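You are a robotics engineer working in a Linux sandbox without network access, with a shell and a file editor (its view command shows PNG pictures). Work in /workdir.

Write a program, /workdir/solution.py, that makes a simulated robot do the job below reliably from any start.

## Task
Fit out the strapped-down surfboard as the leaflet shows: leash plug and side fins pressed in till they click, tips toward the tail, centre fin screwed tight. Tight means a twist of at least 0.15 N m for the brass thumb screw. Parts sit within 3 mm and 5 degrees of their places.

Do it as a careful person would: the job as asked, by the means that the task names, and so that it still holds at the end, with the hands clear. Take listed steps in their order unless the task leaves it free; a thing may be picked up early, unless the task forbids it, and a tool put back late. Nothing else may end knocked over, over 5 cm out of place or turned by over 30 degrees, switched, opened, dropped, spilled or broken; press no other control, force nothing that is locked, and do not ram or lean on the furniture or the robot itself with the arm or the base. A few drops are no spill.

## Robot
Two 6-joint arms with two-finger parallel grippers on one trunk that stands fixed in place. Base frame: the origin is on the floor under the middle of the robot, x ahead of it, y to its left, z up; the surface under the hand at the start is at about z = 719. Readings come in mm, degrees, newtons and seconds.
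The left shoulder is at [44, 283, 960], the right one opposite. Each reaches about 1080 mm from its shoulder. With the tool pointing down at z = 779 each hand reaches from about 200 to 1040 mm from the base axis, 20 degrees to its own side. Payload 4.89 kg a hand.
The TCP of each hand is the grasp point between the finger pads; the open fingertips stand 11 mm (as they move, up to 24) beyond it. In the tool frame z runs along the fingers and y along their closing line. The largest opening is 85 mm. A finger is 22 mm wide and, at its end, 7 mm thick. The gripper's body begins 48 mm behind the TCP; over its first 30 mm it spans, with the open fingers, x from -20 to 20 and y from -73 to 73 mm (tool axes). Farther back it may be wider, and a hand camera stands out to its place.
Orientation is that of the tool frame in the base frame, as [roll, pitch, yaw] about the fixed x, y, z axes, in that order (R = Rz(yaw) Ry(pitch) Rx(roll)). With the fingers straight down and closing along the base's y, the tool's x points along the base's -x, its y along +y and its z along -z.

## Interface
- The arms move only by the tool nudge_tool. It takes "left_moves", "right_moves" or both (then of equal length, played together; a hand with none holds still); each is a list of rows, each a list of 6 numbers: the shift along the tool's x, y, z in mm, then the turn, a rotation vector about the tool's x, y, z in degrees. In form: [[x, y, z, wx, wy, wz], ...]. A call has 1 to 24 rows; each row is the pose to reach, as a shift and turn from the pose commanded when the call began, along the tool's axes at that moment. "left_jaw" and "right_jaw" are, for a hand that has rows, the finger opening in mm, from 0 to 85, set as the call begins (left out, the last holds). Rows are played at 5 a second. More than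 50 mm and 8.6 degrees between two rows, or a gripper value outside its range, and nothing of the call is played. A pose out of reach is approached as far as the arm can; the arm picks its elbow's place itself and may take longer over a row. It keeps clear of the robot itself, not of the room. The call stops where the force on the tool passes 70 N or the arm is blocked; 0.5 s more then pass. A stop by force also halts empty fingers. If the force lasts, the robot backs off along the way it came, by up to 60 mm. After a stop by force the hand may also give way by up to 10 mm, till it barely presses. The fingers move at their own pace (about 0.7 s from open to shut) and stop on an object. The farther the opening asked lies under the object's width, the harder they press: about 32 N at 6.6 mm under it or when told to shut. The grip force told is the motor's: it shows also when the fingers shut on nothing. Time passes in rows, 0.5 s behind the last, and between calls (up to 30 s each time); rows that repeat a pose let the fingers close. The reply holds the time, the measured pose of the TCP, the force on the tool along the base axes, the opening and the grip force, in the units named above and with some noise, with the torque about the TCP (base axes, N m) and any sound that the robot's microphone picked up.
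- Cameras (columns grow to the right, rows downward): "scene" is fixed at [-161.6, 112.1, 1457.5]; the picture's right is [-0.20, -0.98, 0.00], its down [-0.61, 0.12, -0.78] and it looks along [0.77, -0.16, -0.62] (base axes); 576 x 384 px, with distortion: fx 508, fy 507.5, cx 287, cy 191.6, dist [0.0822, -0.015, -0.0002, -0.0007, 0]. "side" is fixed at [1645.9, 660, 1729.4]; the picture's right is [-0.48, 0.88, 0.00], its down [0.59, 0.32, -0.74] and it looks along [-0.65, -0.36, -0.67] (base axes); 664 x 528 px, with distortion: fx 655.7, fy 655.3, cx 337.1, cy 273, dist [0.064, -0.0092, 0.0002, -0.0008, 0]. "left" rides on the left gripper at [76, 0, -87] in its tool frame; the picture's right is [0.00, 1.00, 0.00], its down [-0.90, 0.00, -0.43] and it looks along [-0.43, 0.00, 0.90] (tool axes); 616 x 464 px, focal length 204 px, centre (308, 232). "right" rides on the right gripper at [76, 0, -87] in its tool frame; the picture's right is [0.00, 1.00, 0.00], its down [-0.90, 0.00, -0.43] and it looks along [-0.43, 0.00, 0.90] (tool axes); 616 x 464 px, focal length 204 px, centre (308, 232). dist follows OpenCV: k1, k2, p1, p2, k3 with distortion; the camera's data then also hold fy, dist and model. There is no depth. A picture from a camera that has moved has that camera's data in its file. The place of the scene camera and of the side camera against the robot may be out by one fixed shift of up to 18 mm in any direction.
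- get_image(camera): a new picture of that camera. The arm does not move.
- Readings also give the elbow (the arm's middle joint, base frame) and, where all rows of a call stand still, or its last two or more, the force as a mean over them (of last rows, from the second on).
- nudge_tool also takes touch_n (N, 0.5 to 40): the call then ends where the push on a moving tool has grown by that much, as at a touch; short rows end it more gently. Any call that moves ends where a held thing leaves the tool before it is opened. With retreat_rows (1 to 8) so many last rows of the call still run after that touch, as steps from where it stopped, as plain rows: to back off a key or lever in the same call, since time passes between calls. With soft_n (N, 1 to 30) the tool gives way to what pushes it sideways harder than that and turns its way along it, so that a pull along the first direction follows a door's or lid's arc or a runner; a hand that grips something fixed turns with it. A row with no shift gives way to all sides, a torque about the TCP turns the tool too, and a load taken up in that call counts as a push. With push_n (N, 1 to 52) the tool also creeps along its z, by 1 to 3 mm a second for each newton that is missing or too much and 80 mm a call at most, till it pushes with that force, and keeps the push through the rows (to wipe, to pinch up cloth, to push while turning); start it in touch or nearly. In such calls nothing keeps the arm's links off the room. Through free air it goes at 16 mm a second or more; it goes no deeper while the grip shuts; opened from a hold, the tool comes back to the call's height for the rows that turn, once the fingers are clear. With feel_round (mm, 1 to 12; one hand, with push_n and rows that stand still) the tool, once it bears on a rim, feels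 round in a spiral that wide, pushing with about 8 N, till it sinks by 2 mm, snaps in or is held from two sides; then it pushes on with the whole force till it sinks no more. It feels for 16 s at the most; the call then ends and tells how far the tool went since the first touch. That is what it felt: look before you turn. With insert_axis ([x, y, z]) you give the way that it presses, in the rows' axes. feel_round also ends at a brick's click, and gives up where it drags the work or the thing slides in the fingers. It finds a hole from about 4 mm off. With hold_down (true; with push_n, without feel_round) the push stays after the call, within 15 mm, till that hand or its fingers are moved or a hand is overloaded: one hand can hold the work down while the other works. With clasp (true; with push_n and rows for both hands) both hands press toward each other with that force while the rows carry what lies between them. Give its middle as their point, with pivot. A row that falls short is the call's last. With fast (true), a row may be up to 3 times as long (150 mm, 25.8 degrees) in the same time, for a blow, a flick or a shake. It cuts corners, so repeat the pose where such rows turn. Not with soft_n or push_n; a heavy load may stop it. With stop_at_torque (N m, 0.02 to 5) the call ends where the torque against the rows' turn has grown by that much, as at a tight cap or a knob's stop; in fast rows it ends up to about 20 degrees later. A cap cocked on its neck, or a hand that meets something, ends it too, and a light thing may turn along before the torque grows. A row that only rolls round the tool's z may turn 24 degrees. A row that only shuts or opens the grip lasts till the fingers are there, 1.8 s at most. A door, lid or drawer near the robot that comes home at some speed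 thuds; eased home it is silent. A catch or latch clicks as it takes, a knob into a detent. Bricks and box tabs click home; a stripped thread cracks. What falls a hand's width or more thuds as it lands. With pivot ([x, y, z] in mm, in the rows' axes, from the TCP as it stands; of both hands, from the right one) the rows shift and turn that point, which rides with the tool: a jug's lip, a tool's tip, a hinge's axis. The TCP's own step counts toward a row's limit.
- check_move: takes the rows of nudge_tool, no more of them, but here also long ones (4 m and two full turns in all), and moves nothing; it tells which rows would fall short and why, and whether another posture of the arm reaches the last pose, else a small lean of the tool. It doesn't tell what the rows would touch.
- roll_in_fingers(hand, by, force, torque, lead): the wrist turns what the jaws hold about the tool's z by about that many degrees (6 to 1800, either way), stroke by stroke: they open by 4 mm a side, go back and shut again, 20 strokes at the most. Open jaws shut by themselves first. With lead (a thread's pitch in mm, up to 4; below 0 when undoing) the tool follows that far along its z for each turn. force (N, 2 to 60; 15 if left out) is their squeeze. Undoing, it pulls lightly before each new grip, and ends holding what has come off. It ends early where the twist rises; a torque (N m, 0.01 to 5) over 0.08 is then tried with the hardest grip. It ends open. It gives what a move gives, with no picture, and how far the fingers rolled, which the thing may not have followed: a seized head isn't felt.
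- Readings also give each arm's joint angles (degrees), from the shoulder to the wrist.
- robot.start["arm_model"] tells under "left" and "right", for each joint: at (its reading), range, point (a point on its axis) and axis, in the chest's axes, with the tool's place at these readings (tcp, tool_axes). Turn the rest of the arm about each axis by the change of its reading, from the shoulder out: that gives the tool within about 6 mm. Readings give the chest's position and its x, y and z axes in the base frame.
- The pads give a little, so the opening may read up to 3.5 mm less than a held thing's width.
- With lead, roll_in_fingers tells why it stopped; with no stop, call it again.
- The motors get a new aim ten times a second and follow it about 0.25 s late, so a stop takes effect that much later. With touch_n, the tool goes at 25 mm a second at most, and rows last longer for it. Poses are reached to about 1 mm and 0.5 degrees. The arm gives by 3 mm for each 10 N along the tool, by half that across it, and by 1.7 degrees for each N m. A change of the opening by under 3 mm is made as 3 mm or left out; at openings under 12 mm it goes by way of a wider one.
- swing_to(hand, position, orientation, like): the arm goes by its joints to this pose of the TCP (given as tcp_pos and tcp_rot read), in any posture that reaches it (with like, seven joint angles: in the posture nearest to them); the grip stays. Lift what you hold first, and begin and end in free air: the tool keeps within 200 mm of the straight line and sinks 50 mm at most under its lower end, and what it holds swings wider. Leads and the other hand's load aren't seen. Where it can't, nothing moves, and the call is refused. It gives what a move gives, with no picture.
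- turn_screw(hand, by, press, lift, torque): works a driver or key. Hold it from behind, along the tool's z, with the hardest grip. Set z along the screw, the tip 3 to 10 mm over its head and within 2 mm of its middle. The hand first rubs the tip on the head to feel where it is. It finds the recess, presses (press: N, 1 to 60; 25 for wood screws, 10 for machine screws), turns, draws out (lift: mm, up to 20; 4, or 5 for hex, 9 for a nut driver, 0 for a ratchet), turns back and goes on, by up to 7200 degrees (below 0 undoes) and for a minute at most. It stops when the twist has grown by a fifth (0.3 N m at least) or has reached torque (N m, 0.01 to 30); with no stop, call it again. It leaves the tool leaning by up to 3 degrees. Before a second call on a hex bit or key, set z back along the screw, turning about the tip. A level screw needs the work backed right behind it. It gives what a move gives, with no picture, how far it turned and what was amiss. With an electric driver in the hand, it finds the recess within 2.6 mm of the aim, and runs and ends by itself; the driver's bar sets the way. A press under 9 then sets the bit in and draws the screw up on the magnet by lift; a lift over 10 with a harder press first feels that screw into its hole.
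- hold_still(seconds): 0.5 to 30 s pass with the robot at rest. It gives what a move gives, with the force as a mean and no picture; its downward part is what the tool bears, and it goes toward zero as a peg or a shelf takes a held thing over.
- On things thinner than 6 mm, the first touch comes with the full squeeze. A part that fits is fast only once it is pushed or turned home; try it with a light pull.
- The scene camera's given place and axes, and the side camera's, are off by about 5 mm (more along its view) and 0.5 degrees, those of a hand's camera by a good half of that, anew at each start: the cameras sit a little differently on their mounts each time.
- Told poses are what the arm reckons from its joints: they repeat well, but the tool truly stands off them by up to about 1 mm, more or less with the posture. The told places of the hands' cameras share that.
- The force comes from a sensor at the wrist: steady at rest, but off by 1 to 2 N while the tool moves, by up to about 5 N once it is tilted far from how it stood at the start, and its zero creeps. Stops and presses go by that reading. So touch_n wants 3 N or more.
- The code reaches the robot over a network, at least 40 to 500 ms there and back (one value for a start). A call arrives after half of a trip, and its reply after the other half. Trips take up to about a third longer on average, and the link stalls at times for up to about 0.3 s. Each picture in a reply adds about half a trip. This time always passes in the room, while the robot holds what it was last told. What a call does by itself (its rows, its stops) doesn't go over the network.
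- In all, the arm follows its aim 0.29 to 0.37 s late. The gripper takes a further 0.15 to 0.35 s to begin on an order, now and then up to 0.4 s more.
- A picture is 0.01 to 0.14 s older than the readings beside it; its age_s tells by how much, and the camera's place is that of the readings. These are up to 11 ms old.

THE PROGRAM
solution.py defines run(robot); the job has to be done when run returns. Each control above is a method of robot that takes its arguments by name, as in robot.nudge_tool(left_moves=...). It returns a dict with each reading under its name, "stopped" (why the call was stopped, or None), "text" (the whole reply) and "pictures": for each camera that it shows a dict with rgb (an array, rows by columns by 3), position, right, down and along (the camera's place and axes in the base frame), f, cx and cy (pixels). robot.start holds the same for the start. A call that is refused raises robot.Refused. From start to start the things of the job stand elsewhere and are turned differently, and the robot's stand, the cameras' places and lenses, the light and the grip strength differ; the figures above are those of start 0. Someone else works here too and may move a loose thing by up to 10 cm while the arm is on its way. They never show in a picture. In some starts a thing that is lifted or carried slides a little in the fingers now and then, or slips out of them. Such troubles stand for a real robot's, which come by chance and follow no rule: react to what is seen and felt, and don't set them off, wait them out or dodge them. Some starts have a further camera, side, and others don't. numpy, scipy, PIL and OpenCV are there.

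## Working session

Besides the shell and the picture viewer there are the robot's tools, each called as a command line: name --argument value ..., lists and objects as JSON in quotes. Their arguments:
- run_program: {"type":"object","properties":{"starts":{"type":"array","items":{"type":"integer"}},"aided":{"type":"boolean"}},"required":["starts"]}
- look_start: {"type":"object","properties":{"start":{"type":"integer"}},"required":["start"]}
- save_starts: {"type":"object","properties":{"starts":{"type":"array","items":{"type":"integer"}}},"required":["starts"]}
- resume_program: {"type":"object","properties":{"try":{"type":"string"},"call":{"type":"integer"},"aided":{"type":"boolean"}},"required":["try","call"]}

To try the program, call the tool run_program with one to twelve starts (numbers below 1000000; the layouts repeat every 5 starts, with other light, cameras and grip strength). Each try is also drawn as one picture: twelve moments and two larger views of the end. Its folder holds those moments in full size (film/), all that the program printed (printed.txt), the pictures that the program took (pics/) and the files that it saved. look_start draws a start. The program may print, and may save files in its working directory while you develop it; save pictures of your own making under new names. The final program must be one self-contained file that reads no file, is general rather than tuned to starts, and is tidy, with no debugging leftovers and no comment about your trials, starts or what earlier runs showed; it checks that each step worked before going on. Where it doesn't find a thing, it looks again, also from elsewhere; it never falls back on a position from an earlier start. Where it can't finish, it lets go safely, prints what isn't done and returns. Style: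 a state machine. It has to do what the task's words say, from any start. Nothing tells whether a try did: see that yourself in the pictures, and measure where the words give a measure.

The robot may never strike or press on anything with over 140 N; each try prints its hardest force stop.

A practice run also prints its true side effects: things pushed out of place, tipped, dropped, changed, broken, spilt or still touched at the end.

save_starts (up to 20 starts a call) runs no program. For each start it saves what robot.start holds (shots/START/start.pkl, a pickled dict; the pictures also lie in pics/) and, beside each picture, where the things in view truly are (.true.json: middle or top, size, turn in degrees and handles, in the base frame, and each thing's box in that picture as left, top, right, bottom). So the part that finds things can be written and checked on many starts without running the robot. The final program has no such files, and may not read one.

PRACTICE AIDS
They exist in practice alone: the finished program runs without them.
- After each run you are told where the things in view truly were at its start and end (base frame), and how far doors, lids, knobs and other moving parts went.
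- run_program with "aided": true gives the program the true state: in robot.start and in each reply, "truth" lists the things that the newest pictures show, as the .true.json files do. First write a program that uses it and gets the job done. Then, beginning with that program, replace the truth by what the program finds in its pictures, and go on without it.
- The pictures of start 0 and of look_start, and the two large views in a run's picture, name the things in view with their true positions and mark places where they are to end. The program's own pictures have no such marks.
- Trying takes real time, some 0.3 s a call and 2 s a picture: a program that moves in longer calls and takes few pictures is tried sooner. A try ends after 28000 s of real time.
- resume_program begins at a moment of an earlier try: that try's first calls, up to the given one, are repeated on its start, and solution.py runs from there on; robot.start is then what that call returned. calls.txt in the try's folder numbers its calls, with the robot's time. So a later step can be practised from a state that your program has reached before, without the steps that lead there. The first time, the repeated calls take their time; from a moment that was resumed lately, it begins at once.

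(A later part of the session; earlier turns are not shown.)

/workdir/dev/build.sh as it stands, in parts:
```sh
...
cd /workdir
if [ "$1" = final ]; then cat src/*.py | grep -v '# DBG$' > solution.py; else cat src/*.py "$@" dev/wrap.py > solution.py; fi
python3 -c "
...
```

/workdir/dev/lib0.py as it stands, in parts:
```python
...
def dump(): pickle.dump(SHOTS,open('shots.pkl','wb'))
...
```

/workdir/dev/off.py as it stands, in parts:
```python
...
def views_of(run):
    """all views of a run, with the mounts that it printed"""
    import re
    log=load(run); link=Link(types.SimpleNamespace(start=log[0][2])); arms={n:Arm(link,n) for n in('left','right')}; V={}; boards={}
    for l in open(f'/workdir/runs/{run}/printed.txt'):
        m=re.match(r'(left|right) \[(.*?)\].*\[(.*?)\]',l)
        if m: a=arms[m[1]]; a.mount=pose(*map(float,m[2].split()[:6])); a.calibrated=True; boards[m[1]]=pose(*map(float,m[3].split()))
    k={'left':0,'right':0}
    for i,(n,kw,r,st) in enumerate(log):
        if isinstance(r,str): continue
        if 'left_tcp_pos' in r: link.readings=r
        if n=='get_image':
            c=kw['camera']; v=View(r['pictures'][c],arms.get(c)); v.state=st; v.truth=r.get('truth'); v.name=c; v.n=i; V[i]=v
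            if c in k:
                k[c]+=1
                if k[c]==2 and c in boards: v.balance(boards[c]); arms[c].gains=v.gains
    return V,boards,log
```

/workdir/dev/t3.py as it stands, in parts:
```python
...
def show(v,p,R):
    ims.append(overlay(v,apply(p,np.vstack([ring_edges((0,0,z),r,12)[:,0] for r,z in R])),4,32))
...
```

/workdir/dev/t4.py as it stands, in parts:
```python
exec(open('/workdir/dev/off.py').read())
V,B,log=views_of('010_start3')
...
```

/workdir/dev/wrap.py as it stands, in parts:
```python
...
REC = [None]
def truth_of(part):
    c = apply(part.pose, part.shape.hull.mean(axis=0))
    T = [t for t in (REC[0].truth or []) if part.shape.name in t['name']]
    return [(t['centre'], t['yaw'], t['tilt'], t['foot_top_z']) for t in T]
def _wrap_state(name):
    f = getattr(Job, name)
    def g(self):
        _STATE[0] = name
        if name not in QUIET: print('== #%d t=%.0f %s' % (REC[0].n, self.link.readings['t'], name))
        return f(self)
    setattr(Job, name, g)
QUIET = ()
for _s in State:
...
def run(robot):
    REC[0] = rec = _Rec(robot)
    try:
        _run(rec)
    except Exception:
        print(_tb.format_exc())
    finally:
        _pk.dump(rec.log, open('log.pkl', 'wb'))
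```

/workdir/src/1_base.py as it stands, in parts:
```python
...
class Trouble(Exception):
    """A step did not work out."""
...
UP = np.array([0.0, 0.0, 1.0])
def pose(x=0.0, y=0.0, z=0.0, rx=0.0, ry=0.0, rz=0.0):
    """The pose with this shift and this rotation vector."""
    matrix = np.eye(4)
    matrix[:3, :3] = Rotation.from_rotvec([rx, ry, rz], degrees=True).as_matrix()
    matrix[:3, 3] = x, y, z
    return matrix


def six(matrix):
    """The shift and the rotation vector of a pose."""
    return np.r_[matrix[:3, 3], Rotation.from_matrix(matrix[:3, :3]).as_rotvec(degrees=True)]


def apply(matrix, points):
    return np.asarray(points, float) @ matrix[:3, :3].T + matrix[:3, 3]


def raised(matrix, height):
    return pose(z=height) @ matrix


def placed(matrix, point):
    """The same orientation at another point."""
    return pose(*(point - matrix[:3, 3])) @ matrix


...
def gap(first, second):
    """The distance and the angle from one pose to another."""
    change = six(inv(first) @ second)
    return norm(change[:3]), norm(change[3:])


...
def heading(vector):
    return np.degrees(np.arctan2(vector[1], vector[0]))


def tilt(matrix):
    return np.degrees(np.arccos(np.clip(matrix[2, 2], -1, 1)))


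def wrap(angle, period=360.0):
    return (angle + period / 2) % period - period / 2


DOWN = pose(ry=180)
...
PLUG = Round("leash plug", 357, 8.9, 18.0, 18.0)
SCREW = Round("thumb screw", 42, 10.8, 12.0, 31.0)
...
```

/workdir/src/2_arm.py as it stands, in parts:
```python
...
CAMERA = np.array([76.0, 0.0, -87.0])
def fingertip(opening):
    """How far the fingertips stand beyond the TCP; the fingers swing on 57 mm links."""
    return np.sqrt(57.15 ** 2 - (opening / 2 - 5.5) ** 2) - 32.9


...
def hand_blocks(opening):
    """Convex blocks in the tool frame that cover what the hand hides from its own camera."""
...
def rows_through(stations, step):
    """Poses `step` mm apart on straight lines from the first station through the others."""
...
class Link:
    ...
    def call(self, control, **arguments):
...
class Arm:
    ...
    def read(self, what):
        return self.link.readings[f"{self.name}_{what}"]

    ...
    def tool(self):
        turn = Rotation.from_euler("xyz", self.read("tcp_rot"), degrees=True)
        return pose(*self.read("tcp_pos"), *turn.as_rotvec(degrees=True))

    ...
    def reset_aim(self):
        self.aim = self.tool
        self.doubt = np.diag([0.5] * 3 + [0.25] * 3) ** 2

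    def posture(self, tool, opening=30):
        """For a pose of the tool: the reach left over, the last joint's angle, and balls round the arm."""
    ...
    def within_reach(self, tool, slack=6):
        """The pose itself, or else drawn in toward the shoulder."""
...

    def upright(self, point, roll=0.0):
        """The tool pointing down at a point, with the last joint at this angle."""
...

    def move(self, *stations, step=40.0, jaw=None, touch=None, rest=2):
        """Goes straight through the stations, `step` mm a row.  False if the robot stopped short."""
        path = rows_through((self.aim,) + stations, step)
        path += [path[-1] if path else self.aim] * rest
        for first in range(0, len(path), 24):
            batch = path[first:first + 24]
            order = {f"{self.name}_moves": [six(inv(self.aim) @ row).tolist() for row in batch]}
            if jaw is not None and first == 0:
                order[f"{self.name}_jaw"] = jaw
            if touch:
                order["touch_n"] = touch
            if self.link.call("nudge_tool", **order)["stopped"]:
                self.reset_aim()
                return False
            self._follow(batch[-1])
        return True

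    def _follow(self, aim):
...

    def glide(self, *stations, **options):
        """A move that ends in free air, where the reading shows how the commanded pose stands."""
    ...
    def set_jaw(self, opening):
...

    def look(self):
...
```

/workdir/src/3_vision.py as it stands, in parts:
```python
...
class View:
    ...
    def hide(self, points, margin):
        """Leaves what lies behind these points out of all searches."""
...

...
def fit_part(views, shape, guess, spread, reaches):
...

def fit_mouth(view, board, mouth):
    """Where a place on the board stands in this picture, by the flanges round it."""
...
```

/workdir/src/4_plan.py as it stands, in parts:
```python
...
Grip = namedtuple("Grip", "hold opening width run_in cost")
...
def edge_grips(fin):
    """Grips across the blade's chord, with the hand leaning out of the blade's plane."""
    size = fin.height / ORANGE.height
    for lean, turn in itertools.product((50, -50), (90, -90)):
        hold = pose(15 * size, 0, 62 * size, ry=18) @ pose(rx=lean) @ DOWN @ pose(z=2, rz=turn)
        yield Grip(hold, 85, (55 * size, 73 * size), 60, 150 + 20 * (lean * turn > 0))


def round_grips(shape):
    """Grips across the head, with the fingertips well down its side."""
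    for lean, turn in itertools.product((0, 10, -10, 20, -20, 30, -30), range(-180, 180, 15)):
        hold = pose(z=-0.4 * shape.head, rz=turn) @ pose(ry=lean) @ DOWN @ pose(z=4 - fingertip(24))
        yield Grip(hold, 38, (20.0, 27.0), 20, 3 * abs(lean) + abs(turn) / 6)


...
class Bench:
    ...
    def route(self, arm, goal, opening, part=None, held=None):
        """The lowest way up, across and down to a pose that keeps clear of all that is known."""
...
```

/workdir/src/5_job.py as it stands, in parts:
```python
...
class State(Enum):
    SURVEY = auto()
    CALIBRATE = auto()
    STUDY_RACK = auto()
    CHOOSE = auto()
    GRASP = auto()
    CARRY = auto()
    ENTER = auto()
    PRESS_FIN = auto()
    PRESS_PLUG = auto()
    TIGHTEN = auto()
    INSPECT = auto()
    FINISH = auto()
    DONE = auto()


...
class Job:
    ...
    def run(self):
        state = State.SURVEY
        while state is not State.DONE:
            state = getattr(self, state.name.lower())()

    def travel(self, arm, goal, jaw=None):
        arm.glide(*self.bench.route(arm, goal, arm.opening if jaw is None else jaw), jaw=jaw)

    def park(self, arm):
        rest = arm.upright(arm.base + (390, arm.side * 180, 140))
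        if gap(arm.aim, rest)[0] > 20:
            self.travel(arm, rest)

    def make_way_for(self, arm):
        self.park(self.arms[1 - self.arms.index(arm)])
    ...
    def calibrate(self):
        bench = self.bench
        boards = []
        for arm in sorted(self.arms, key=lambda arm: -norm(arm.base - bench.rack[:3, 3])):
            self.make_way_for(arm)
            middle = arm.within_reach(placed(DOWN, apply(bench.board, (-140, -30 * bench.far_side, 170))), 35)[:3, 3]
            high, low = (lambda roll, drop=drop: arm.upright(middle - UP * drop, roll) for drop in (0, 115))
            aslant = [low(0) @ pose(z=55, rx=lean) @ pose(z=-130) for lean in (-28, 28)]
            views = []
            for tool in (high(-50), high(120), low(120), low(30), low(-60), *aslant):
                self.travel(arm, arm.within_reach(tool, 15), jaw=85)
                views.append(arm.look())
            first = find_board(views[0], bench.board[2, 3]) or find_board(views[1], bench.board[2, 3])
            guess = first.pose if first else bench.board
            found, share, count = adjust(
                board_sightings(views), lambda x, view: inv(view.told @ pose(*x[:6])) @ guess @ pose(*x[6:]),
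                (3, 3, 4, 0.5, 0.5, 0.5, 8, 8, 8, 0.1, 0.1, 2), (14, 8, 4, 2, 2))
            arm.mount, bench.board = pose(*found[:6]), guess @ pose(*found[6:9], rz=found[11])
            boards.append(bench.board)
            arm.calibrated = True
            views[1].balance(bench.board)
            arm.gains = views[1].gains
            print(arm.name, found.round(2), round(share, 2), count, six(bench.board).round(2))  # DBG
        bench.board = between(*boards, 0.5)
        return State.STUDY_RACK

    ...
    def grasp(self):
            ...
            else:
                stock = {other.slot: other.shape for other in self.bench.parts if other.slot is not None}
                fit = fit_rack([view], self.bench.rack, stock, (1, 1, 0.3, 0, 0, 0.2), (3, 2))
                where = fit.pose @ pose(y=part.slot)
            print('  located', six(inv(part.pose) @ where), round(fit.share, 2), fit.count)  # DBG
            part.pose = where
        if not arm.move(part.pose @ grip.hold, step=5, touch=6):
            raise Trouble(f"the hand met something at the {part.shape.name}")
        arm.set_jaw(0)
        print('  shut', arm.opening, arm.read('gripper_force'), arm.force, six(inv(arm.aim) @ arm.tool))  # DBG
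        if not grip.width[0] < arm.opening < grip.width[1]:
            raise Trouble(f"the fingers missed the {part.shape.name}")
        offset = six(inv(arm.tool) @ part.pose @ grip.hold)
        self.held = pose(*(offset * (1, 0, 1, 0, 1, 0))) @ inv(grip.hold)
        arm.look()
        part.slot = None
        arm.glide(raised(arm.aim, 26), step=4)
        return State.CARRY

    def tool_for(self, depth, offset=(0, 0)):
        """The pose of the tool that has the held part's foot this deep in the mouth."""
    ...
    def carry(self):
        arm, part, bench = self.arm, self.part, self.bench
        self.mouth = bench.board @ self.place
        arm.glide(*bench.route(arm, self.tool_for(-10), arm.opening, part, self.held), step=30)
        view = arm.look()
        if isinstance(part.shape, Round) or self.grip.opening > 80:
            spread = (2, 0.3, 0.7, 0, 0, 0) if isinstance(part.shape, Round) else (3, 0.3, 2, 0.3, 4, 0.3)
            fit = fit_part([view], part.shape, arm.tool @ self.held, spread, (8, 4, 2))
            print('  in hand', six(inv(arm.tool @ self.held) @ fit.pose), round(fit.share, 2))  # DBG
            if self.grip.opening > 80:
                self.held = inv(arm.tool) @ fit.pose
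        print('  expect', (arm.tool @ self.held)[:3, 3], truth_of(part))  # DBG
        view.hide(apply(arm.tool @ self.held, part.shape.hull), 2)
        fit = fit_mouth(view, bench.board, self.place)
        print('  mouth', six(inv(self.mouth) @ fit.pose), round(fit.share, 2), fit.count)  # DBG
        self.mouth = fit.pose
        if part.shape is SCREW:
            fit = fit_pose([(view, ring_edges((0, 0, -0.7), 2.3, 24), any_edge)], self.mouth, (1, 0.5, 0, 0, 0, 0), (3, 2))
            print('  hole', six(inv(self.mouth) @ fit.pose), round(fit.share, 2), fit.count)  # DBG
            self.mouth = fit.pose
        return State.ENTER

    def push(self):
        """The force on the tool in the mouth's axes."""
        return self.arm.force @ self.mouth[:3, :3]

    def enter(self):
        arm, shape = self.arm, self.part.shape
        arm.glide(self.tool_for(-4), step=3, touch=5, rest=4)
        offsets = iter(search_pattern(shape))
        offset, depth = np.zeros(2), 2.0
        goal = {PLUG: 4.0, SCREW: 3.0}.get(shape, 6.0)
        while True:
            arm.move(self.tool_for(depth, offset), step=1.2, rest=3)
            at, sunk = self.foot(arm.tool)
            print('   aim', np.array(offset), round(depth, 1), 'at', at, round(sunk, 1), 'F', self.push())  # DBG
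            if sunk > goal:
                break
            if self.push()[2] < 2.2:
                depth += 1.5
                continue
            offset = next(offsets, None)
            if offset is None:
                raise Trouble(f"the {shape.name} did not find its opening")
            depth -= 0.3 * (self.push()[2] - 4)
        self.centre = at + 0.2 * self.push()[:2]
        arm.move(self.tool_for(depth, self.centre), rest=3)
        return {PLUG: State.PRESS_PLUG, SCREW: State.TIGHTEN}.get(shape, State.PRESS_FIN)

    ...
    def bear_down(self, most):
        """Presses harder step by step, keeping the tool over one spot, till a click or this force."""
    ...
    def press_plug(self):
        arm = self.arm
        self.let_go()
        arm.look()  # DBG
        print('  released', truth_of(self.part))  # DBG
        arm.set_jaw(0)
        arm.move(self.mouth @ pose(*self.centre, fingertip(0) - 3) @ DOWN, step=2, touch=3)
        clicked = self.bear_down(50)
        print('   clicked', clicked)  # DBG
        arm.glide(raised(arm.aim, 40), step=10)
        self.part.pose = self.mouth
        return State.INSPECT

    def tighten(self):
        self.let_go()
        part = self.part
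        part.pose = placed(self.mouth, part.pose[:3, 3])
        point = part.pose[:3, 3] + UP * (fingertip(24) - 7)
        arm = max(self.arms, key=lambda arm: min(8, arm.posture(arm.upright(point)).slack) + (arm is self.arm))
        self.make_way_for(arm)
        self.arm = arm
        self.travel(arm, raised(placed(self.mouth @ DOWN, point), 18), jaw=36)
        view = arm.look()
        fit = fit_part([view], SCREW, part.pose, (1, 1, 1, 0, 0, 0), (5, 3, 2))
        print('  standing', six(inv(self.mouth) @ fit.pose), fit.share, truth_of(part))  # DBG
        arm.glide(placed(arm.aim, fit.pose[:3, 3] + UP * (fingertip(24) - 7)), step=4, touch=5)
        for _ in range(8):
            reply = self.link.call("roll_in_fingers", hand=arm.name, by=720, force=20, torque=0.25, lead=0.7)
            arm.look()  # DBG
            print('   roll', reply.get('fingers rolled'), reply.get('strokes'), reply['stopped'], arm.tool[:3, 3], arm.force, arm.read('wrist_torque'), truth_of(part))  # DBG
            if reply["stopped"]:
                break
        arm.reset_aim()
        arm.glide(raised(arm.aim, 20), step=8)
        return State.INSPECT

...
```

View /workdir/pics/a.png

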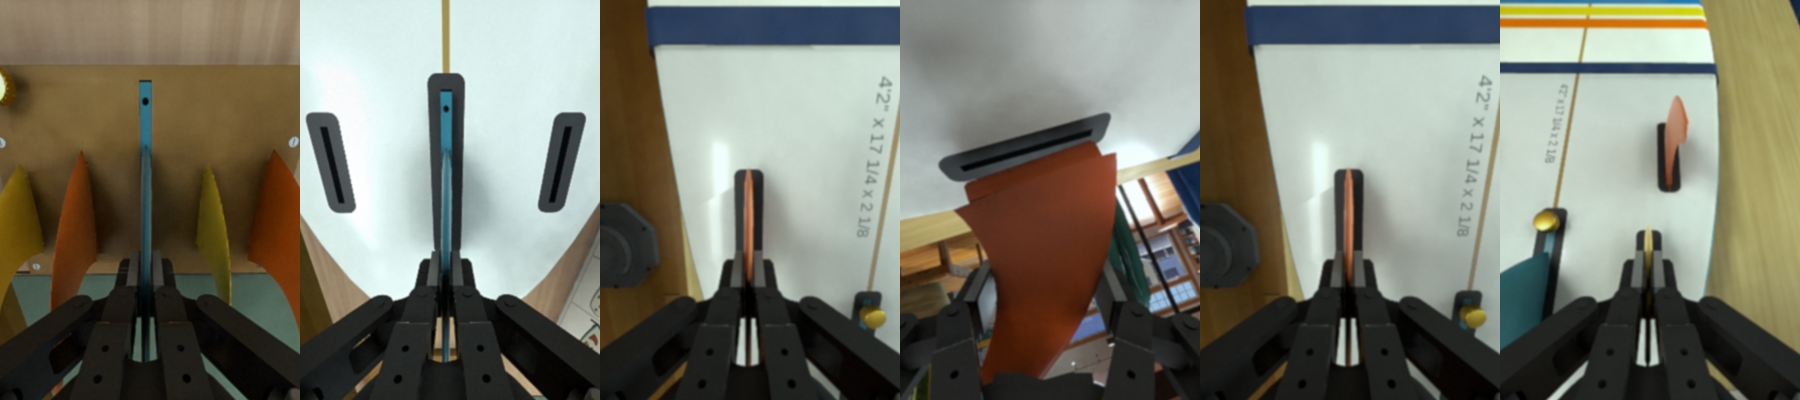

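```bash
cd /workdir && python3 - <<'E'
import re
def sub(f,a,b):
    s=open(f).read(); assert s.count(a)==1,(f,a,s.count(a)); open(f,'w').write(s.replace(a,b))
def cut(f,a,b,new):
    s=open(f).read(); i=s.index(a); j=s.index(b,i); open(f,'w').write(s[:i]+new+s[j:])
open('dev/ed.py','w').write('''
def sub(f,a,b):
    s=open(f).read(); assert s.count(a)==1,(f,a,s.count(a)); open(f,'w').write(s.replace(a,b))
def cut(f,a,b,new):
    s=open(f).read(); i=s.index(a); j=s.index(b,i) if b else len(s); open(f,'w').write(s[:i]+new+s[j:])
BASE,ARM,VIS,PLAN,JOB=('/workdir/src/'+f for f in ('1_base.py','2_arm.py','3_vision.py','4_plan.py','5_job.py'))
''')
exec(open('dev/ed.py').read())
sub(ARM,'''            if self.link.call("nudge_tool", **order)["stopped"]:
                self.reset_aim()
                return False
''','''            stopped = self.link.call("nudge_tool", **order)["stopped"]
            if stopped:
                if "row's line" in stopped:
                    self._follow(min(rows_through([self.aim] + batch, 0.2), key=lambda row: gap(row, self.tool)[0]))
                else:
                    self.reset_aim()
                return False
''')
sub(PLAN,"hold = pose(15 * size, 0, 62 * size, ry=18)","hold = pose(17 * size, 0, 61.3 * size, ry=18)")
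sub(PLAN,'''hold = pose(z=-0.4 * shape.head, rz=turn) @ pose(ry=lean) @ DOWN @ pose(z=4 - fingertip(24))
        yield Grip(hold, 38, (20.0, 27.0), 20,''','''hold = pose(z=-6, rz=turn) @ pose(ry=lean) @ DOWN @ pose(z=7 - abs(lean) / 6 - fingertip(24))
        yield Grip(hold, 38, (20.0, 27.0), 24,''')
sub(JOB,'''        arm.set_jaw(0)
        print('  shut',''','''        offset = six(inv(arm.tool) @ part.pose @ grip.hold)
        arm.set_jaw(0)
        print('  shut',''')
sub(JOB,'''        offset = six(inv(arm.tool) @ part.pose @ grip.hold)
        self.held''','''        self.held''')
sub(JOB,'''        arm.look()
        part.slot = None
        arm.glide(raised(arm.aim, 26), step=4)
''','''        arm.look()  # DBG
        part.slot = None
        self.shows = 0
        arm.glide(raised(arm.aim, 26), step=4)
''')
sub(JOB,"self.tool_for(-10), arm","self.tool_for(-20), arm")
sub(JOB,"(3, 0.3, 2, 0.3, 4, 0.3)","(3, 1, 2, 0.5, 4, 0.3)")
sub(JOB,"print('  expect', (arm.tool @ self.held)[:3, 3], truth_of(part))","print('  expect', expect(part, arm.tool @ self.held), arm.opening, truth_of(part))")
sub(JOB,'''    def push(self):''','''    def show(self):
        """Holds the part up to the other hand's camera, to learn how it now sits in the fingers."""
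        arm, part, bench = self.arm, self.part, self.bench
        helper = self.arms[1 - self.arms.index(arm)]
        self.shows += 1
        if self.shows > 4:
            raise Trouble(f"the {part.shape.name} does not go in")
        arm.glide(arm.within_reach(raised(arm.aim, 25), 1), step=5)
        stage = np.array([arm.base[0] + 470, 0, bench.table + 400])
        arm.glide(*bench.route(arm, placed(DOWN, stage), arm.opening, part, self.held), step=30)
        middle = apply(arm.tool @ self.held, part.shape.hull).mean(axis=0)
        self.travel(helper, placed(DOWN @ pose(rx=50 * helper.side), middle + (-20, 225 * helper.side, 60)) @ pose(*-CAMERA), jaw=85)
        view = helper.look()
        for block in hand_blocks(arm.opening):
            view.hide(apply(arm.tool, block), 2)
        self.park(helper)
        fit = fit_part([view], part.shape, arm.tool @ self.held, (8, 0, 8, 0, 8, 0), (18, 12, 6, 3, 2))
        print('  shown', six(inv(arm.tool @ self.held) @ fit.pose), round(fit.share, 2), fit.count, expect(part, fit.pose), truth_of(part))  # DBG
        self.held = inv(arm.tool) @ fit.pose
        return State.CARRY

    def push(self):''')
sub(JOB,"    ENTER = auto()\n","    SHOW = auto()\n    ENTER = auto()\n")
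sub(JOB,'''        arm.glide(self.tool_for(-4), step=3, touch=5, rest=4)
''','''        if not arm.move(self.tool_for(-2), step=2, touch=4, rest=4) or self.push()[2] > 2.2:
            return State.SHOW
''')
sub(JOB,"{PLUG: 4.0, SCREW: 3.0}","{PLUG: 2.8, SCREW: 4.0}")
sub(JOB,'''                raise Trouble(f"the {shape.name} did not find its opening")''','''                return State.SHOW''')
sub(JOB,'''        clicked = self.bear_down(50)
        print('   clicked', clicked)  # DBG
''','''        clicked = self.bear_down(50)
        print('   clicked', clicked)  # DBG
        self.bear_down(20)  # DBG
''')
cut(JOB,"        point = part.pose[:3, 3] + UP * (fingertip(24) - 7)","        for _ in range(8):",'''        point = self.mouth[:3, 3] + UP * (fingertip(24) + 12.5)
        arm = max(self.arms, key=lambda arm: min(8, arm.posture(arm.upright(point)).slack) + (arm is self.arm))
        self.make_way_for(arm)
        self.arm = arm
        self.travel(arm, raised(placed(self.mouth @ DOWN, point), 20), jaw=36)
        view = arm.look()
        fit = fit_part([view], SCREW, self.mouth @ pose(z=22.5), (1, 1, 1, 0, 0, 0), (5, 3, 2))
        print('  standing', six(inv(self.mouth) @ fit.pose), fit.share, truth_of(part))  # DBG
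        view.hide(apply(self.mouth @ pose(z=22.5), SCREW.hull), 2)
        self.mouth = fit_mouth(view, self.bench.board, self.place).pose
        arm.glide(self.mouth @ pose(z=fingertip(24) + 12.5) @ DOWN, step=4, touch=5)
''')
sub(JOB,'''            state = getattr(self, state.name.lower())()
''','''            try:
                state = getattr(self, state.name.lower())()
            except Trouble as trouble:
                print("TROUBLE", trouble, self.arm.opening, self.arm.tool[:3, 3])
                self.link.call("hold_still", seconds=2)  # DBG
                self.arm.look()  # DBG
                print(truth_of(self.part))  # DBG
                self.link.call("get_image", camera="scene")  # DBG
                print(truth_of(self.part))  # DBG
                state = State.DONE
''')
W='dev/wrap.py'
cut(W,"def truth_of","def _wrap_state",'''def truth_of(part):
    T = [t for t in (REC[0].truth or []) if part.shape.name in t['name']]
    return ' '.join('T%s y%d t%d f%d' % (np.array(t['centre'], int), t['yaw'], t['tilt'], t['foot_top_z'][0]) for t in T)
def expect(part, where):
    h = part.shape.hull
    return 'E%s y%.1f t%.1f f%.1f' % (apply(where, (h.max(0) + h.min(0)) / 2).round(1), heading(where[:3, 0]), tilt(where), apply(where, h)[:, 2].min())
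import builtins as _b
_LINES = []
def print(*a):
    line = ' '.join(str(x) for x in a); _LINES.append(line)
    if _re.match(r'[A-Z]|  shown', line) or _re.search('thud|crack|force on the tool passed|blocked|left the', line): _b.print(line[:1500 if 'Traceback' in line else 220])
''')
sub(W,"        _pk.dump(rec.log","        open('dbg.txt', 'w').write('\\n'.join(_LINES) + '\\n')\n        _b.print('snaps', sum('snap' in l for l in _LINES), 'tight', sum('rose to the torque' in l and '#' in l for l in _LINES))\n        _pk.dump(rec.log")
sub('dev/off.py',"open(f'/workdir/runs/{run}/printed.txt')","open((glob.glob(f'/workdir/runs/{run}/dbg.txt')+[f'/workdir/runs/{run}/printed.txt'])[0])")
E
dev/build.sh
```

```text
1236 solution.py
```

run_program --starts '[3,5,6,7,8,9,10,11,12,13]' --aided true

```text
start 3: the program ran to its end; ended at 542 s after 194 calls; force stops 0; side effects: none; picture: runs/011_start3/film.png
truly, at the start (base frame, mm): teal centre fin middle [665.0, -516.0, 801.0], turned -104.0 degrees; orange side fin middle [608.0, -522.0, 790.0], turned -104.0 degrees; orange side fin middle [763.0, -560.0, 790.0], turned -104.0 degrees; yellow side fin middle [557.0, -507.0, 779.0], turned -104.0 degrees; yellow side fin middle [712.0, -545.0, 779.0], turned -104.0 degrees; brass thumb screw middle [586.0, -406.0, 743.0], turned -104.0 degrees; red leash plug middle [645.0, -427.0, 749.0], turned -110.0 degrees
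truly, at the end (base frame, mm): teal centre fin middle [843.0, -78.0, 872.0], turned -104.0 degrees; orange side fin middle [1015.0, 52.0, 862.0], turned -104.0 degrees; orange side fin middle [763.0, -560.0, 790.0], turned -104.0 degrees; yellow side fin middle [557.0, -507.0, 779.0], turned -104.0 degrees; yellow side fin middle [712.0, -545.0, 779.0], turned -104.0 degrees; brass thumb screw middle [863.0, 0.0, 815.0], turned -105.0 degrees; red leash plug middle [815.0, -196.0, 806.0], turned -104.0 degrees; leaflet middle [1100.0, -379.0, 855.0], turned -110.0 degrees
TROUBLE nudge_tool was refused: 85.2 is not a number from 0 to 85 85.2 [966.8  40.8 914.5]
T[1015   52  862] y-104 t0 f798 T[ 763 -560  790] y-104 t0 f726
T[1015   52  862] y-104 t0 f798 T[ 763 -560  790] y-104 t0 f726
snaps 2 tight 1

start 5: the program ran to its end; ended at 670 s after 236 calls; force stops 0; side effects: none; picture: runs/011_start5/film.png
truly, at the start (base frame, mm): teal centre fin middle [439.0, -121.0, 798.0], turned -129.0 degrees; orange side fin middle [386.0, -103.0, 787.0], turned -129.0 degrees; orange side fin middle [510.0, -203.0, 787.0], turned -129.0 degrees; yellow side fin middle [346.0, -68.0, 776.0], turned -129.0 degrees; yellow side fin middle [470.0, -168.0, 776.0], turned -129.0 degrees; brass thumb screw middle [415.0, 11.0, 741.0], turned -129.0 degrees; red leash plug middle [465.0, -30.0, 746.0], turned -133.0 degrees; leaflet middle [791.0, -195.0, 852.0], turned -130.0 degrees
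truly, at the end (base frame, mm): teal centre fin middle [786.0, 200.0, 869.0], turned -129.0 degrees; orange side fin middle [997.0, 246.0, 859.0], turned -129.0 degrees; orange side fin middle [786.0, 415.0, 859.0], turned -129.0 degrees; yellow side fin middle [885.0, 147.0, 848.0], turned -129.0 degrees; yellow side fin middle [713.0, 285.0, 848.0], turned -129.0 degrees; brass thumb screw middle [837.0, 262.0, 813.0], turned -125.0 degrees; red leash plug middle [711.0, 106.0, 803.0], turned -129.0 degrees
snaps 5 tight 1

start 6: the program ran to its end; ended at 652 s after 231 calls; force stops 0; side effects: none; picture: runs/011_start6/film.png
truly, at the start (base frame, mm): teal centre fin middle [485.0, -61.0, 794.0], turned -122.0 degrees; orange side fin middle [429.0, -50.0, 783.0], turned -122.0 degrees; orange side fin middle [564.0, -134.0, 783.0], turned -122.0 degrees; yellow side fin middle [386.0, -20.0, 773.0], turned -122.0 degrees; yellow side fin middle [521.0, -104.0, 773.0], turned -122.0 degrees; brass thumb screw middle [444.0, 67.0, 737.0], turned -122.0 degrees; red leash plug middle [494.0, 32.0, 743.0], turned -117.0 degrees; leaflet middle [876.0, -130.0, 848.0], turned -108.0 degrees
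truly, at the end (base frame, mm): teal centre fin middle [791.0, 300.0, 866.0], turned -122.0 degrees; orange side fin middle [994.0, 370.0, 855.0], turned -122.0 degrees; orange side fin middle [765.0, 513.0, 855.0], turned -122.0 degrees; yellow side fin middle [894.0, 258.0, 845.0], turned -122.0 degrees; yellow side fin middle [708.0, 374.0, 845.0], turned -122.0 degrees; brass thumb screw middle [833.0, 367.0, 809.0], turned -138.0 degrees; red leash plug middle [727.0, 196.0, 800.0], turned -120.0 degrees; truck hanger middle [258.0, -737.0, 795.0], turned -122.0 degrees; leaflet middle [580.0, -878.0, 848.0], turned -122.0 degrees
snaps 5 tight 1

start 7: the program ran to its end; ended at 615 s after 184 calls; force stops 0; side effects: none; picture: runs/011_start7/film.png
truly, at the start (base frame, mm): teal centre fin middle [708.0, -456.0, 804.0], turned -99.0 degrees; orange side fin middle [653.0, -467.0, 793.0], turned -99.0 degrees; orange side fin middle [810.0, -492.0, 793.0], turned -99.0 degrees; yellow side fin middle [600.0, -457.0, 782.0], turned -99.0 degrees; yellow side fin middle [758.0, -482.0, 782.0], turned -99.0 degrees; brass thumb screw middle [621.0, -354.0, 746.0], turned -99.0 degrees; red leash plug middle [678.0, -368.0, 752.0], turned -101.0 degrees
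truly, at the end (base frame, mm): teal centre fin middle [848.0, -4.0, 875.0], turned -99.0 degrees; orange side fin middle [1008.0, 140.0, 865.0], turned -99.0 degrees; orange side fin middle [810.0, -492.0, 793.0], turned -99.0 degrees; yellow side fin middle [600.0, -457.0, 782.0], turned -99.0 degrees; yellow side fin middle [758.0, -482.0, 782.0], turned -99.0 degrees; brass thumb screw middle [861.0, 74.0, 818.0], turned -98.0 degrees; red leash plug middle [830.0, -124.0, 809.0], turned -98.0 degrees
TROUBLE nudge_tool was refused: 85.2 is not a number from 0 to 85 85.2 [961.2 129.4 914.5]
T[1008  140  865] y-99 t0 f801 T[ 810 -492  793] y-99 t0 f729
T[1008  140  865] y-99 t0 f801 T[ 810 -492  793] y-99 t0 f729
snaps 2 tight 1

start 8: the program ran to its end; ended at 225 s after 113 calls; force stops 0; side effects: none; picture: runs/011_start8/film.png
truly, at the start (base frame, mm): teal centre fin middle [665.0, -516.0, 801.0], turned -104.0 degrees; orange side fin middle [608.0, -522.0, 790.0], turned -104.0 degrees; orange side fin middle [763.0, -560.0, 790.0], turned -104.0 degrees; yellow side fin middle [557.0, -507.0, 779.0], turned -104.0 degrees; yellow side fin middle [712.0, -545.0, 779.0], turned -104.0 degrees; brass thumb screw middle [586.0, -406.0, 743.0], turned -104.0 degrees; red leash plug middle [645.0, -427.0, 749.0], turned -110.0 degrees
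truly, at the end (base frame, mm): teal centre fin middle [844.0, -77.0, 872.0], turned -104.0 degrees; orange side fin middle [608.0, -522.0, 790.0], turned -104.0 degrees; orange side fin middle [763.0, -560.0, 790.0], turned -104.0 degrees; yellow side fin middle [557.0, -507.0, 779.0], turned -104.0 degrees; yellow side fin middle [712.0, -545.0, 779.0], turned -104.0 degrees; brass thumb screw middle [853.0, 9.0, 824.0], turned 104.0 degrees; red leash plug middle [815.0, -196.0, 806.0], turned -105.0 degrees
      #110 nudge_tool ['heard: thud', 'stopped in row 24 (right hand): the held thing left the tool; the commanded pose is now the measured one']
TROUBLE the right arm stopped: stopped in row 24 (right hand): the held thing left the tool; the commanded pose is now the measured one 0.0 [843.6 -17.7 949. ]
T[853   9 824] y104 t90 f808
T[853   9 824] y104 t90 f808
snaps 1 tight 0

start 9: the program ran to its end; ended at 954 s after 379 calls; force stops 0; side effects: none; picture: runs/011_start9/film.png
truly, at the start (base frame, mm): teal centre fin middle [462.0, -69.0, 797.0], turned -121.0 degrees; orange side fin middle [406.0, -59.0, 786.0], turned -121.0 degrees; orange side fin middle [543.0, -140.0, 786.0], turned -121.0 degrees; yellow side fin middle [362.0, -30.0, 775.0], turned -121.0 degrees; yellow side fin middle [498.0, -111.0, 775.0], turned -121.0 degrees; brass thumb screw middle [419.0, 59.0, 739.0], turned -121.0 degrees; red leash plug middle [456.0, 25.0, 745.0], turned -123.0 degrees
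truly, at the end (base frame, mm): teal centre fin middle [760.0, 298.0, 868.0], turned -121.0 degrees; orange side fin middle [962.0, 373.0, 858.0], turned -121.0 degrees; orange side fin middle [729.0, 511.0, 858.0], turned -121.0 degrees; yellow side fin middle [865.0, 259.0, 847.0], turned -121.0 degrees; yellow side fin middle [675.0, 371.0, 847.0], turned -121.0 degrees; brass thumb screw middle [801.0, 367.0, 811.0], turned -105.0 degrees; red leash plug middle [698.0, 194.0, 802.0], turned -118.0 degrees; truck hanger middle [249.0, -749.0, 798.0], turned -121.0 degrees; leaflet middle [574.0, -884.0, 851.0], turned -121.0 degrees
  shown [ 3.11  0.   -8.58 -0.   -2.22 -0.  ] 0.94 82 E[ 537.2   -0.4 1084. ] y-0.2 t11.9 f1011.1 T[ 535    0 1083] y0 t13 f1007 T[ 543 -140  786] y-121 t0 f722
snaps 5 tight 1

start 10: the program ran to its end; ended at 687 s after 241 calls; force stops 0; side effects: none; picture: runs/011_start10/film.png
truly, at the start (base frame, mm): teal centre fin middle [439.0, -121.0, 798.0], turned -129.0 degrees; orange side fin middle [386.0, -103.0, 787.0], turned -129.0 degrees; orange side fin middle [510.0, -203.0, 787.0], turned -129.0 degrees; yellow side fin middle [346.0, -68.0, 776.0], turned -129.0 degrees; yellow side fin middle [470.0, -168.0, 776.0], turned -129.0 degrees; brass thumb screw middle [415.0, 11.0, 741.0], turned -129.0 degrees; red leash plug middle [465.0, -29.0, 746.0], turned -133.0 degrees; leaflet middle [791.0, -195.0, 852.0], turned -130.0 degrees
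truly, at the end (base frame, mm): teal centre fin middle [786.0, 200.0, 869.0], turned -129.0 degrees; orange side fin middle [997.0, 246.0, 859.0], turned -129.0 degrees; orange side fin middle [786.0, 415.0, 859.0], turned -129.0 degrees; yellow side fin middle [884.0, 147.0, 848.0], turned -129.0 degrees; yellow side fin middle [713.0, 285.0, 848.0], turned -129.0 degrees; brass thumb screw middle [836.0, 262.0, 813.0], turned -133.0 degrees; red leash plug middle [710.0, 106.0, 803.0], turned -127.0 degrees
snaps 5 tight 1

start 11: the program ran to its end; ended at 652 s after 236 calls; force stops 0; side effects: none; picture: runs/011_start11/film.png
truly, at the start (base frame, mm): teal centre fin middle [485.0, -61.0, 794.0], turned -122.0 degrees; orange side fin middle [429.0, -50.0, 783.0], turned -122.0 degrees; orange side fin middle [564.0, -134.0, 783.0], turned -122.0 degrees; yellow side fin middle [386.0, -20.0, 773.0], turned -122.0 degrees; yellow side fin middle [521.0, -104.0, 773.0], turned -122.0 degrees; brass thumb screw middle [444.0, 67.0, 737.0], turned -122.0 degrees; red leash plug middle [494.0, 32.0, 743.0], turned -117.0 degrees; leaflet middle [876.0, -130.0, 848.0], turned -108.0 degrees
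truly, at the end (base frame, mm): teal centre fin middle [791.0, 300.0, 866.0], turned -122.0 degrees; orange side fin middle [994.0, 370.0, 855.0], turned -122.0 degrees; orange side fin middle [765.0, 513.0, 855.0], turned -122.0 degrees; yellow side fin middle [894.0, 258.0, 845.0], turned -122.0 degrees; yellow side fin middle [708.0, 374.0, 845.0], turned -122.0 degrees; brass thumb screw middle [833.0, 367.0, 809.0], turned -124.0 degrees; red leash plug middle [727.0, 196.0, 800.0], turned -122.0 degrees; truck hanger middle [258.0, -737.0, 795.0], turned -122.0 degrees; leaflet middle [580.0, -878.0, 848.0], turned -122.0 degrees
snaps 5 tight 1

start 12: the program ran to its end; ended at 783 s after 263 calls; force stops 1, the hardest at 70 N; side effects: none; picture: runs/011_start12/film.png
truly, at the start (base frame, mm): teal centre fin middle [708.0, -456.0, 804.0], turned -99.0 degrees; orange side fin middle [653.0, -467.0, 793.0], turned -99.0 degrees; orange side fin middle [810.0, -492.0, 793.0], turned -99.0 degrees; yellow side fin middle [601.0, -457.0, 782.0], turned -99.0 degrees; yellow side fin middle [758.0, -481.0, 782.0], turned -99.0 degrees; brass thumb screw middle [621.0, -354.0, 746.0], turned -99.0 degrees; red leash plug middle [678.0, -368.0, 752.0], turned -101.0 degrees
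truly, at the end (base frame, mm): teal centre fin middle [849.0, -4.0, 875.0], turned -99.0 degrees; orange side fin middle [1008.0, 140.0, 865.0], turned -99.0 degrees; orange side fin middle [741.0, 182.0, 865.0], turned -99.0 degrees; yellow side fin middle [960.0, -2.0, 854.0], turned -99.0 degrees; yellow side fin middle [743.0, 32.0, 854.0], turned -99.0 degrees; brass thumb screw middle [861.0, 75.0, 818.0], turned -101.0 degrees; red leash plug middle [830.0, -124.0, 809.0], turned -97.0 degrees
      #69 nudge_tool ['heard: snap', 'stopped in row 3 (right hand): the force on the tool passed its limit at 70 N (the readings are from after the stop); the commanded pose is now the me']
snaps 5 tight 1

start 13: the program ran to its end; ended at 231 s after 111 calls; force stops 0; side effects: none; picture: runs/011_start13/film.png
truly, at the start (base frame, mm): teal centre fin middle [665.0, -516.0, 801.0], turned -104.0 degrees; orange side fin middle [608.0, -522.0, 790.0], turned -104.0 degrees; orange side fin middle [763.0, -560.0, 790.0], turned -104.0 degrees; yellow side fin middle [557.0, -507.0, 779.0], turned -104.0 degrees; yellow side fin middle [712.0, -545.0, 779.0], turned -104.0 degrees; brass thumb screw middle [586.0, -406.0, 743.0], turned -104.0 degrees; red leash plug middle [645.0, -427.0, 749.0], turned -110.0 degrees
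truly, at the end (base frame, mm): teal centre fin middle [844.0, -78.0, 872.0], turned -104.0 degrees; orange side fin middle [608.0, -522.0, 790.0], turned -104.0 degrees; orange side fin middle [763.0, -560.0, 790.0], turned -104.0 degrees; yellow side fin middle [557.0, -507.0, 779.0], turned -104.0 degrees; yellow side fin middle [712.0, -545.0, 779.0], turned -104.0 degrees; brass thumb screw middle [587.0, -406.0, 743.0], turned -104.0 degrees; red leash plug middle [815.0, -196.0, 806.0], turned -92.0 degrees
      #108 nudge_tool ['stopped in row 7 (right hand): the held thing left the tool; the commanded pose is now the measured one']
TROUBLE the right arm stopped: stopped in row 7 (right hand): the held thing left the tool; the commanded pose is now the measured one 0.0 [ 586.7 -406.   793. ]
T[ 587 -406  743] y-104 t0 f728
T[ 587 -406  743] y-104 t0 f728
snaps 1 tight 0
```

```bash
cd /workdir; grep -A26 "press_plug" runs/011_start12/dbg.txt | cut -c1-170 | head -20; echo; sed -n '/leash plug right/,/centre fin right/p' runs/011_start13/dbg.txt | cut -c1-170; tail -8 runs/011_start13/dbg.txt | cut -c1-170; echo; grep -h "standing\|hole\|in hand" runs/011_start*/dbg.txt | cut -c1-150; grep -c " aim" runs/011_start*/dbg.txt
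```

```text
== #54 t=131 press_plug
  released T[ 830 -124  821] y-97 t0 f812
      #59 nudge_tool ["stopped in row 9 (right hand): the force on the tool changed by as much as was asked; the commanded pose now lies on the row's line, as far along a
   press [0.  0.  0.1] tool over mouth 37.9 F [ 0.3  -0.03  3.95] 0.0
   press [-0.08 -0.11 -1.1 ] tool over mouth 36.7 F [ 0.55 -0.48  7.1 ] 0.0
   press [ 0.1   0.02 -1.8 ] tool over mouth 36.0 F [-1.23 -0.13  9.76] 0.0
   press [-0.31  0.05 -5.7 ] tool over mouth 32.1 F [ 0.96 -0.93  8.43] 0.0
   press [-0.1  -0.02 -6.  ] tool over mouth 31.8 F [-0.41 -1.08 12.77] 0.0
   press [ 0.1   0.02 -6.5 ] tool over mouth 31.3 F [-0.55 -1.57 16.24] 0.0
   press [ 0.08  0.11 -7.  ] tool over mouth 30.8 F [-0.19 -2.46 19.82] 0.0
   press [ 0.05  0.31 -7.5 ] tool over mouth 30.3 F [ 0.28 -3.16 23.27] 0.0
   press [-0.02  0.1  -8.  ] tool over mouth 29.8 F [ 0.84 -1.86 26.5 ] 0.0
      #69 nudge_tool ['heard: snap', 'stopped in row 3 (right hand): the force on the tool passed its limit at 70 N (the readings are from after the stop); the commanded 
   press [  0.08   0.11 -11.5 ] tool over mouth 26.3 F [0.48 0.49 3.69] 0.0
   clicked True
   press [0. 0. 0.] tool over mouth 26.3 F [ 0.77 -0.03  6.63] 0.0
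   press [ 0.02 -0.1  -0.1 ] tool over mouth 26.2 F [ 1.23 -0.91 10.33] 0.0
   press [ 0.02 -0.1  -0.1 ] tool over mouth 26.2 F [ 1.85 -2.3  15.76] 0.0
   press [ 0.02 -0.1  -0.2 ] tool over mouth 26.1 F [ 2.34 -3.15 19.37] 0.0
   press [ 0.02 -0.1  -0.3 ] tool over mouth 26.0 F [ 2.96 -4.35 24.65] 0.0

leash plug right cost 0.0 slot None relay False
== #40 t=92 grasp
  located [ 0.05 -0.11 -0.12  0.    0.    0.  ] 0.95 [ 645.23 -426.68  758.19] T[ 645 -427  749] y-110 t0 f740
  shut 23.9 39.4 [-0.69 -0.34  0.18] [-0.18  0.14  0.16  0.1  -0.1   0.12]
== #48 t=108 carry
  in hand [ 1.12 -0.02 -0.16 -0.   -0.   -0.  ] 0.66
  expect E[ 815.  -195.4  840.3] y-103.8 t0.3 f832.0 23.6 T[ 815 -195  841] y-92 t0 f832
  mouth [ 0.18 -0.21  0.18  0.    0.    0.03] 0.98 52
== #50 t=113 enter
   aim [0. 0.] 2.0 at [-0.33  0.25] 2.4 F [-0.34  0.26  0.19]
   aim [0. 0.] 3.5 at [-0.16 -0.01] 3.1 F [ 0.05 -0.42  0.64]
== #54 t=122 press_plug
  released T[ 815 -196  818] y-92 t0 f809
      #59 nudge_tool ["stopped in row 8 (right hand): the force on the tool changed by as much as was asked; the commanded pose now lies on the row's line, as far along a
   press [-0.02  0.1  -0.3 ] tool over mouth 38.0 F [ 0.24 -0.28  4.02] 0.0
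   press [ 0.03  0.32 -1.5 ] tool over mouth 36.8 F [ 0.69 -0.92  7.36] 0.0
   press [ 0.07  0.12 -5.3 ] tool over mouth 33.0 F [ 0.18 -0.86  6.05] 0.0
   press [ 0.   0.  -5.6] tool over mouth 32.7 F [ 0.57 -0.77  8.6 ] 0.0
   press [ 0.03  0.32 -6.5 ] tool over mouth 31.8 F [ 1.07 -1.34 12.22] 0.0
   press [-0.02  0.1  -6.9 ] tool over mouth 31.4 F [ 1.87 -1.25 15.42] 0.0
   press [-0.02  0.1  -7.2 ] tool over mouth 31.1 F [ 2.38 -1.52 19.33] 0.0
   press [ 0.05  0.22 -8.  ] tool over mouth 30.3 F [ 2.71 -2.24 23.24] 0.0
      #68 nudge_tool ['heard: snap']
   press [  0.02  -0.1  -11.8 ] tool over mouth 26.5 F [ 2.56 -2.08 21.88] 0.0
   clicked True
   press [0. 0. 0.] tool over mouth 26.6 F [ 0.08 -0.74  6.56] 0.0
   press [0. 0. 0.] tool over mouth 26.6 F [ 0.58 -1.72 10.65] 0.0
   press [ 0.   0.  -0.1] tool over mouth 26.5 F [ 1.02 -2.66 14.53] 0.0
   press [ 0.   0.  -0.1] tool over mouth 26.5 F [ 1.65 -4.05 20.16] 0.0
== #75 t=159 inspect
  fitted [ 814.76 -195.72  812.32] T[ 815 -196  806] y-92 t0 f797
== #77 t=162 choose
centre fin right cost 0.0 slot 0 relay False
thumb screw right cost 9.434174696928949 slot None relay False
== #100 t=212 grasp
  located [-0.17  0.13  0.56  0.    0.    0.  ] 0.83 [ 586.84 -405.98  758.89] T[ 586 -406  743] y-104 t0 f728
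  shut 23.6 39.7 [-0.52  0.35  0.97] [-0.13 -0.01 -0.13 -0.1  -0.1   0.02]
      #108 nudge_tool ['stopped in row 7 (right hand): the held thing left the tool; the commanded pose is now the measured one']
TROUBLE the right arm stopped: stopped in row 7 (right hand): the held thing left the tool; the commanded pose is now the measured one 0.0 [ 586.7 -406.   793. ]
T[ 587 -406  743] y-104 t0 f728
T[ 587 -406  743] y-104 t0 f728

  in hand [-0.24 -0.31 -0.32 -0.   -0.    0.  ] 0.82
  in hand [-0.35 -0.15 -0.21 -0.   -0.    0.  ] 0.67
  hole [ 0.55 -0.09  0.    0.    0.   -0.  ] 1.0 24
  standing [ 0.38  0.65 22.46  0.    0.   -0.  ] 0.9354838709677419 T[836 262 817] y-130 t0 f801
  in hand [-0.03 -0.15 -0.32 -0.   -0.   -0.  ] 0.69
  in hand [ 0.83  0.1  -0.08  0.   -0.   -0.  ] 0.79
  hole [-0.07  0.1   0.    0.    0.    0.  ] 1.0 24
  standing [ 0.27 -0.44 22.36  0.    0.    0.  ] 0.8548387096774194 T[833 367 813] y-122 t0 f798
  in hand [ 1.24  0.02 -0.1  -0.   -0.   -0.  ] 0.49
  in hand [ 0.14 -0.18  0.07 -0.    0.   -0.  ] 0.81
  hole [-0.3  -0.02  0.    0.    0.   -0.  ] 1.0 14
  standing [ 0.55 -0.37 22.6   0.    0.   -0.  ] 0.8548387096774194 T[861  75 822] y-99 t0 f807
  in hand [ 1.31  0.37 -3.38  0.04 -3.12  0.19] 0.85
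  in hand [ 1.12 -0.02 -0.16 -0.   -0.   -0.  ] 0.66
  in hand [ 1.02 -0.18  0.09 -0.   -0.    0.  ] 0.58
  in hand [ 0.25 -0.07 -0.22  0.   -0.    0.  ] 0.81
  hole [0.42 0.07 0.   0.   0.   0.  ] 1.0 24
  standing [ 0.16  0.36 22.4   0.    0.    0.  ] 0.8688524590163934 T[863   0 819] y-104 t0 f804
  in hand [ 1.63  0.27 -2.17  0.07 -2.6   0.16] 0.87
  in hand [-0.02  0.09 -0.3  -0.    0.    0.  ] 0.66
  in hand [ 0.19  0.11 -0.05  0.   -0.   -0.  ] 0.69
  hole [ 0.38 -0.23  0.    0.    0.   -0.  ] 1.0 24
  standing [ 0.08  0.18 22.49  0.    0.   -0.  ] 0.9354838709677419 T[837 262 817] y-126 t0 f801
  in hand [ 0.64 -0.03  0.03 -0.    0.    0.  ] 0.62
  in hand [ 0.95  0.07 -0.17  0.   -0.   -0.  ] 0.78
  hole [-0.51 -0.1   0.    0.    0.   -0.  ] 1.0 24
  standing [ 0.85  0.02 22.86  0.    0.   -0.  ] 0.8688524590163934 T[833 367 813] y-136 t0 f798
  in hand [ 0.83  0.02 -0.2  -0.   -0.   -0.  ] 0.65
  in hand [ 0.09 -0.21  0.01 -0.   -0.    0.  ] 0.83
  hole [0.41 0.16 0.   0.   0.   0.  ] 1.0 16
  standing [ 1.16  0.44 22.98  0.    0.    0.  ] 0.9032258064516129 T[861  74 822] y-95 t0 f807
  in hand [ 0.01 -0.51 -0.44  0.09 -0.02  0.06] 0.88
  in hand [ 1.06  0.07  0.07  0.   -0.   -0.  ] 0.63
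  in hand [-0.81 -0.11 -0.25  0.    0.    0.  ] 0.62
  in hand [ 1.23  0.11 -0.05  0.   -0.   -0.  ] 0.79
  hole [0.09 0.17 0.   0.   0.   0.  ] 1.0 24
  standing [ 0.52 -0.65 22.72  0.    0.    0.  ] 0.8524590163934426 T[801 367 815] y-101 t0 f800
runs/011_start10/dbg.txt:28
runs/011_start11/dbg.txt:25
runs/011_start12/dbg.txt:29
runs/011_start13/dbg.txt:6
runs/011_start3/dbg.txt:33
runs/011_start5/dbg.txt:25
runs/011_start6/dbg.txt:26
runs/011_start7/dbg.txt:17
runs/011_start8/dbg.txt:6
runs/011_start9/dbg.txt:155
```

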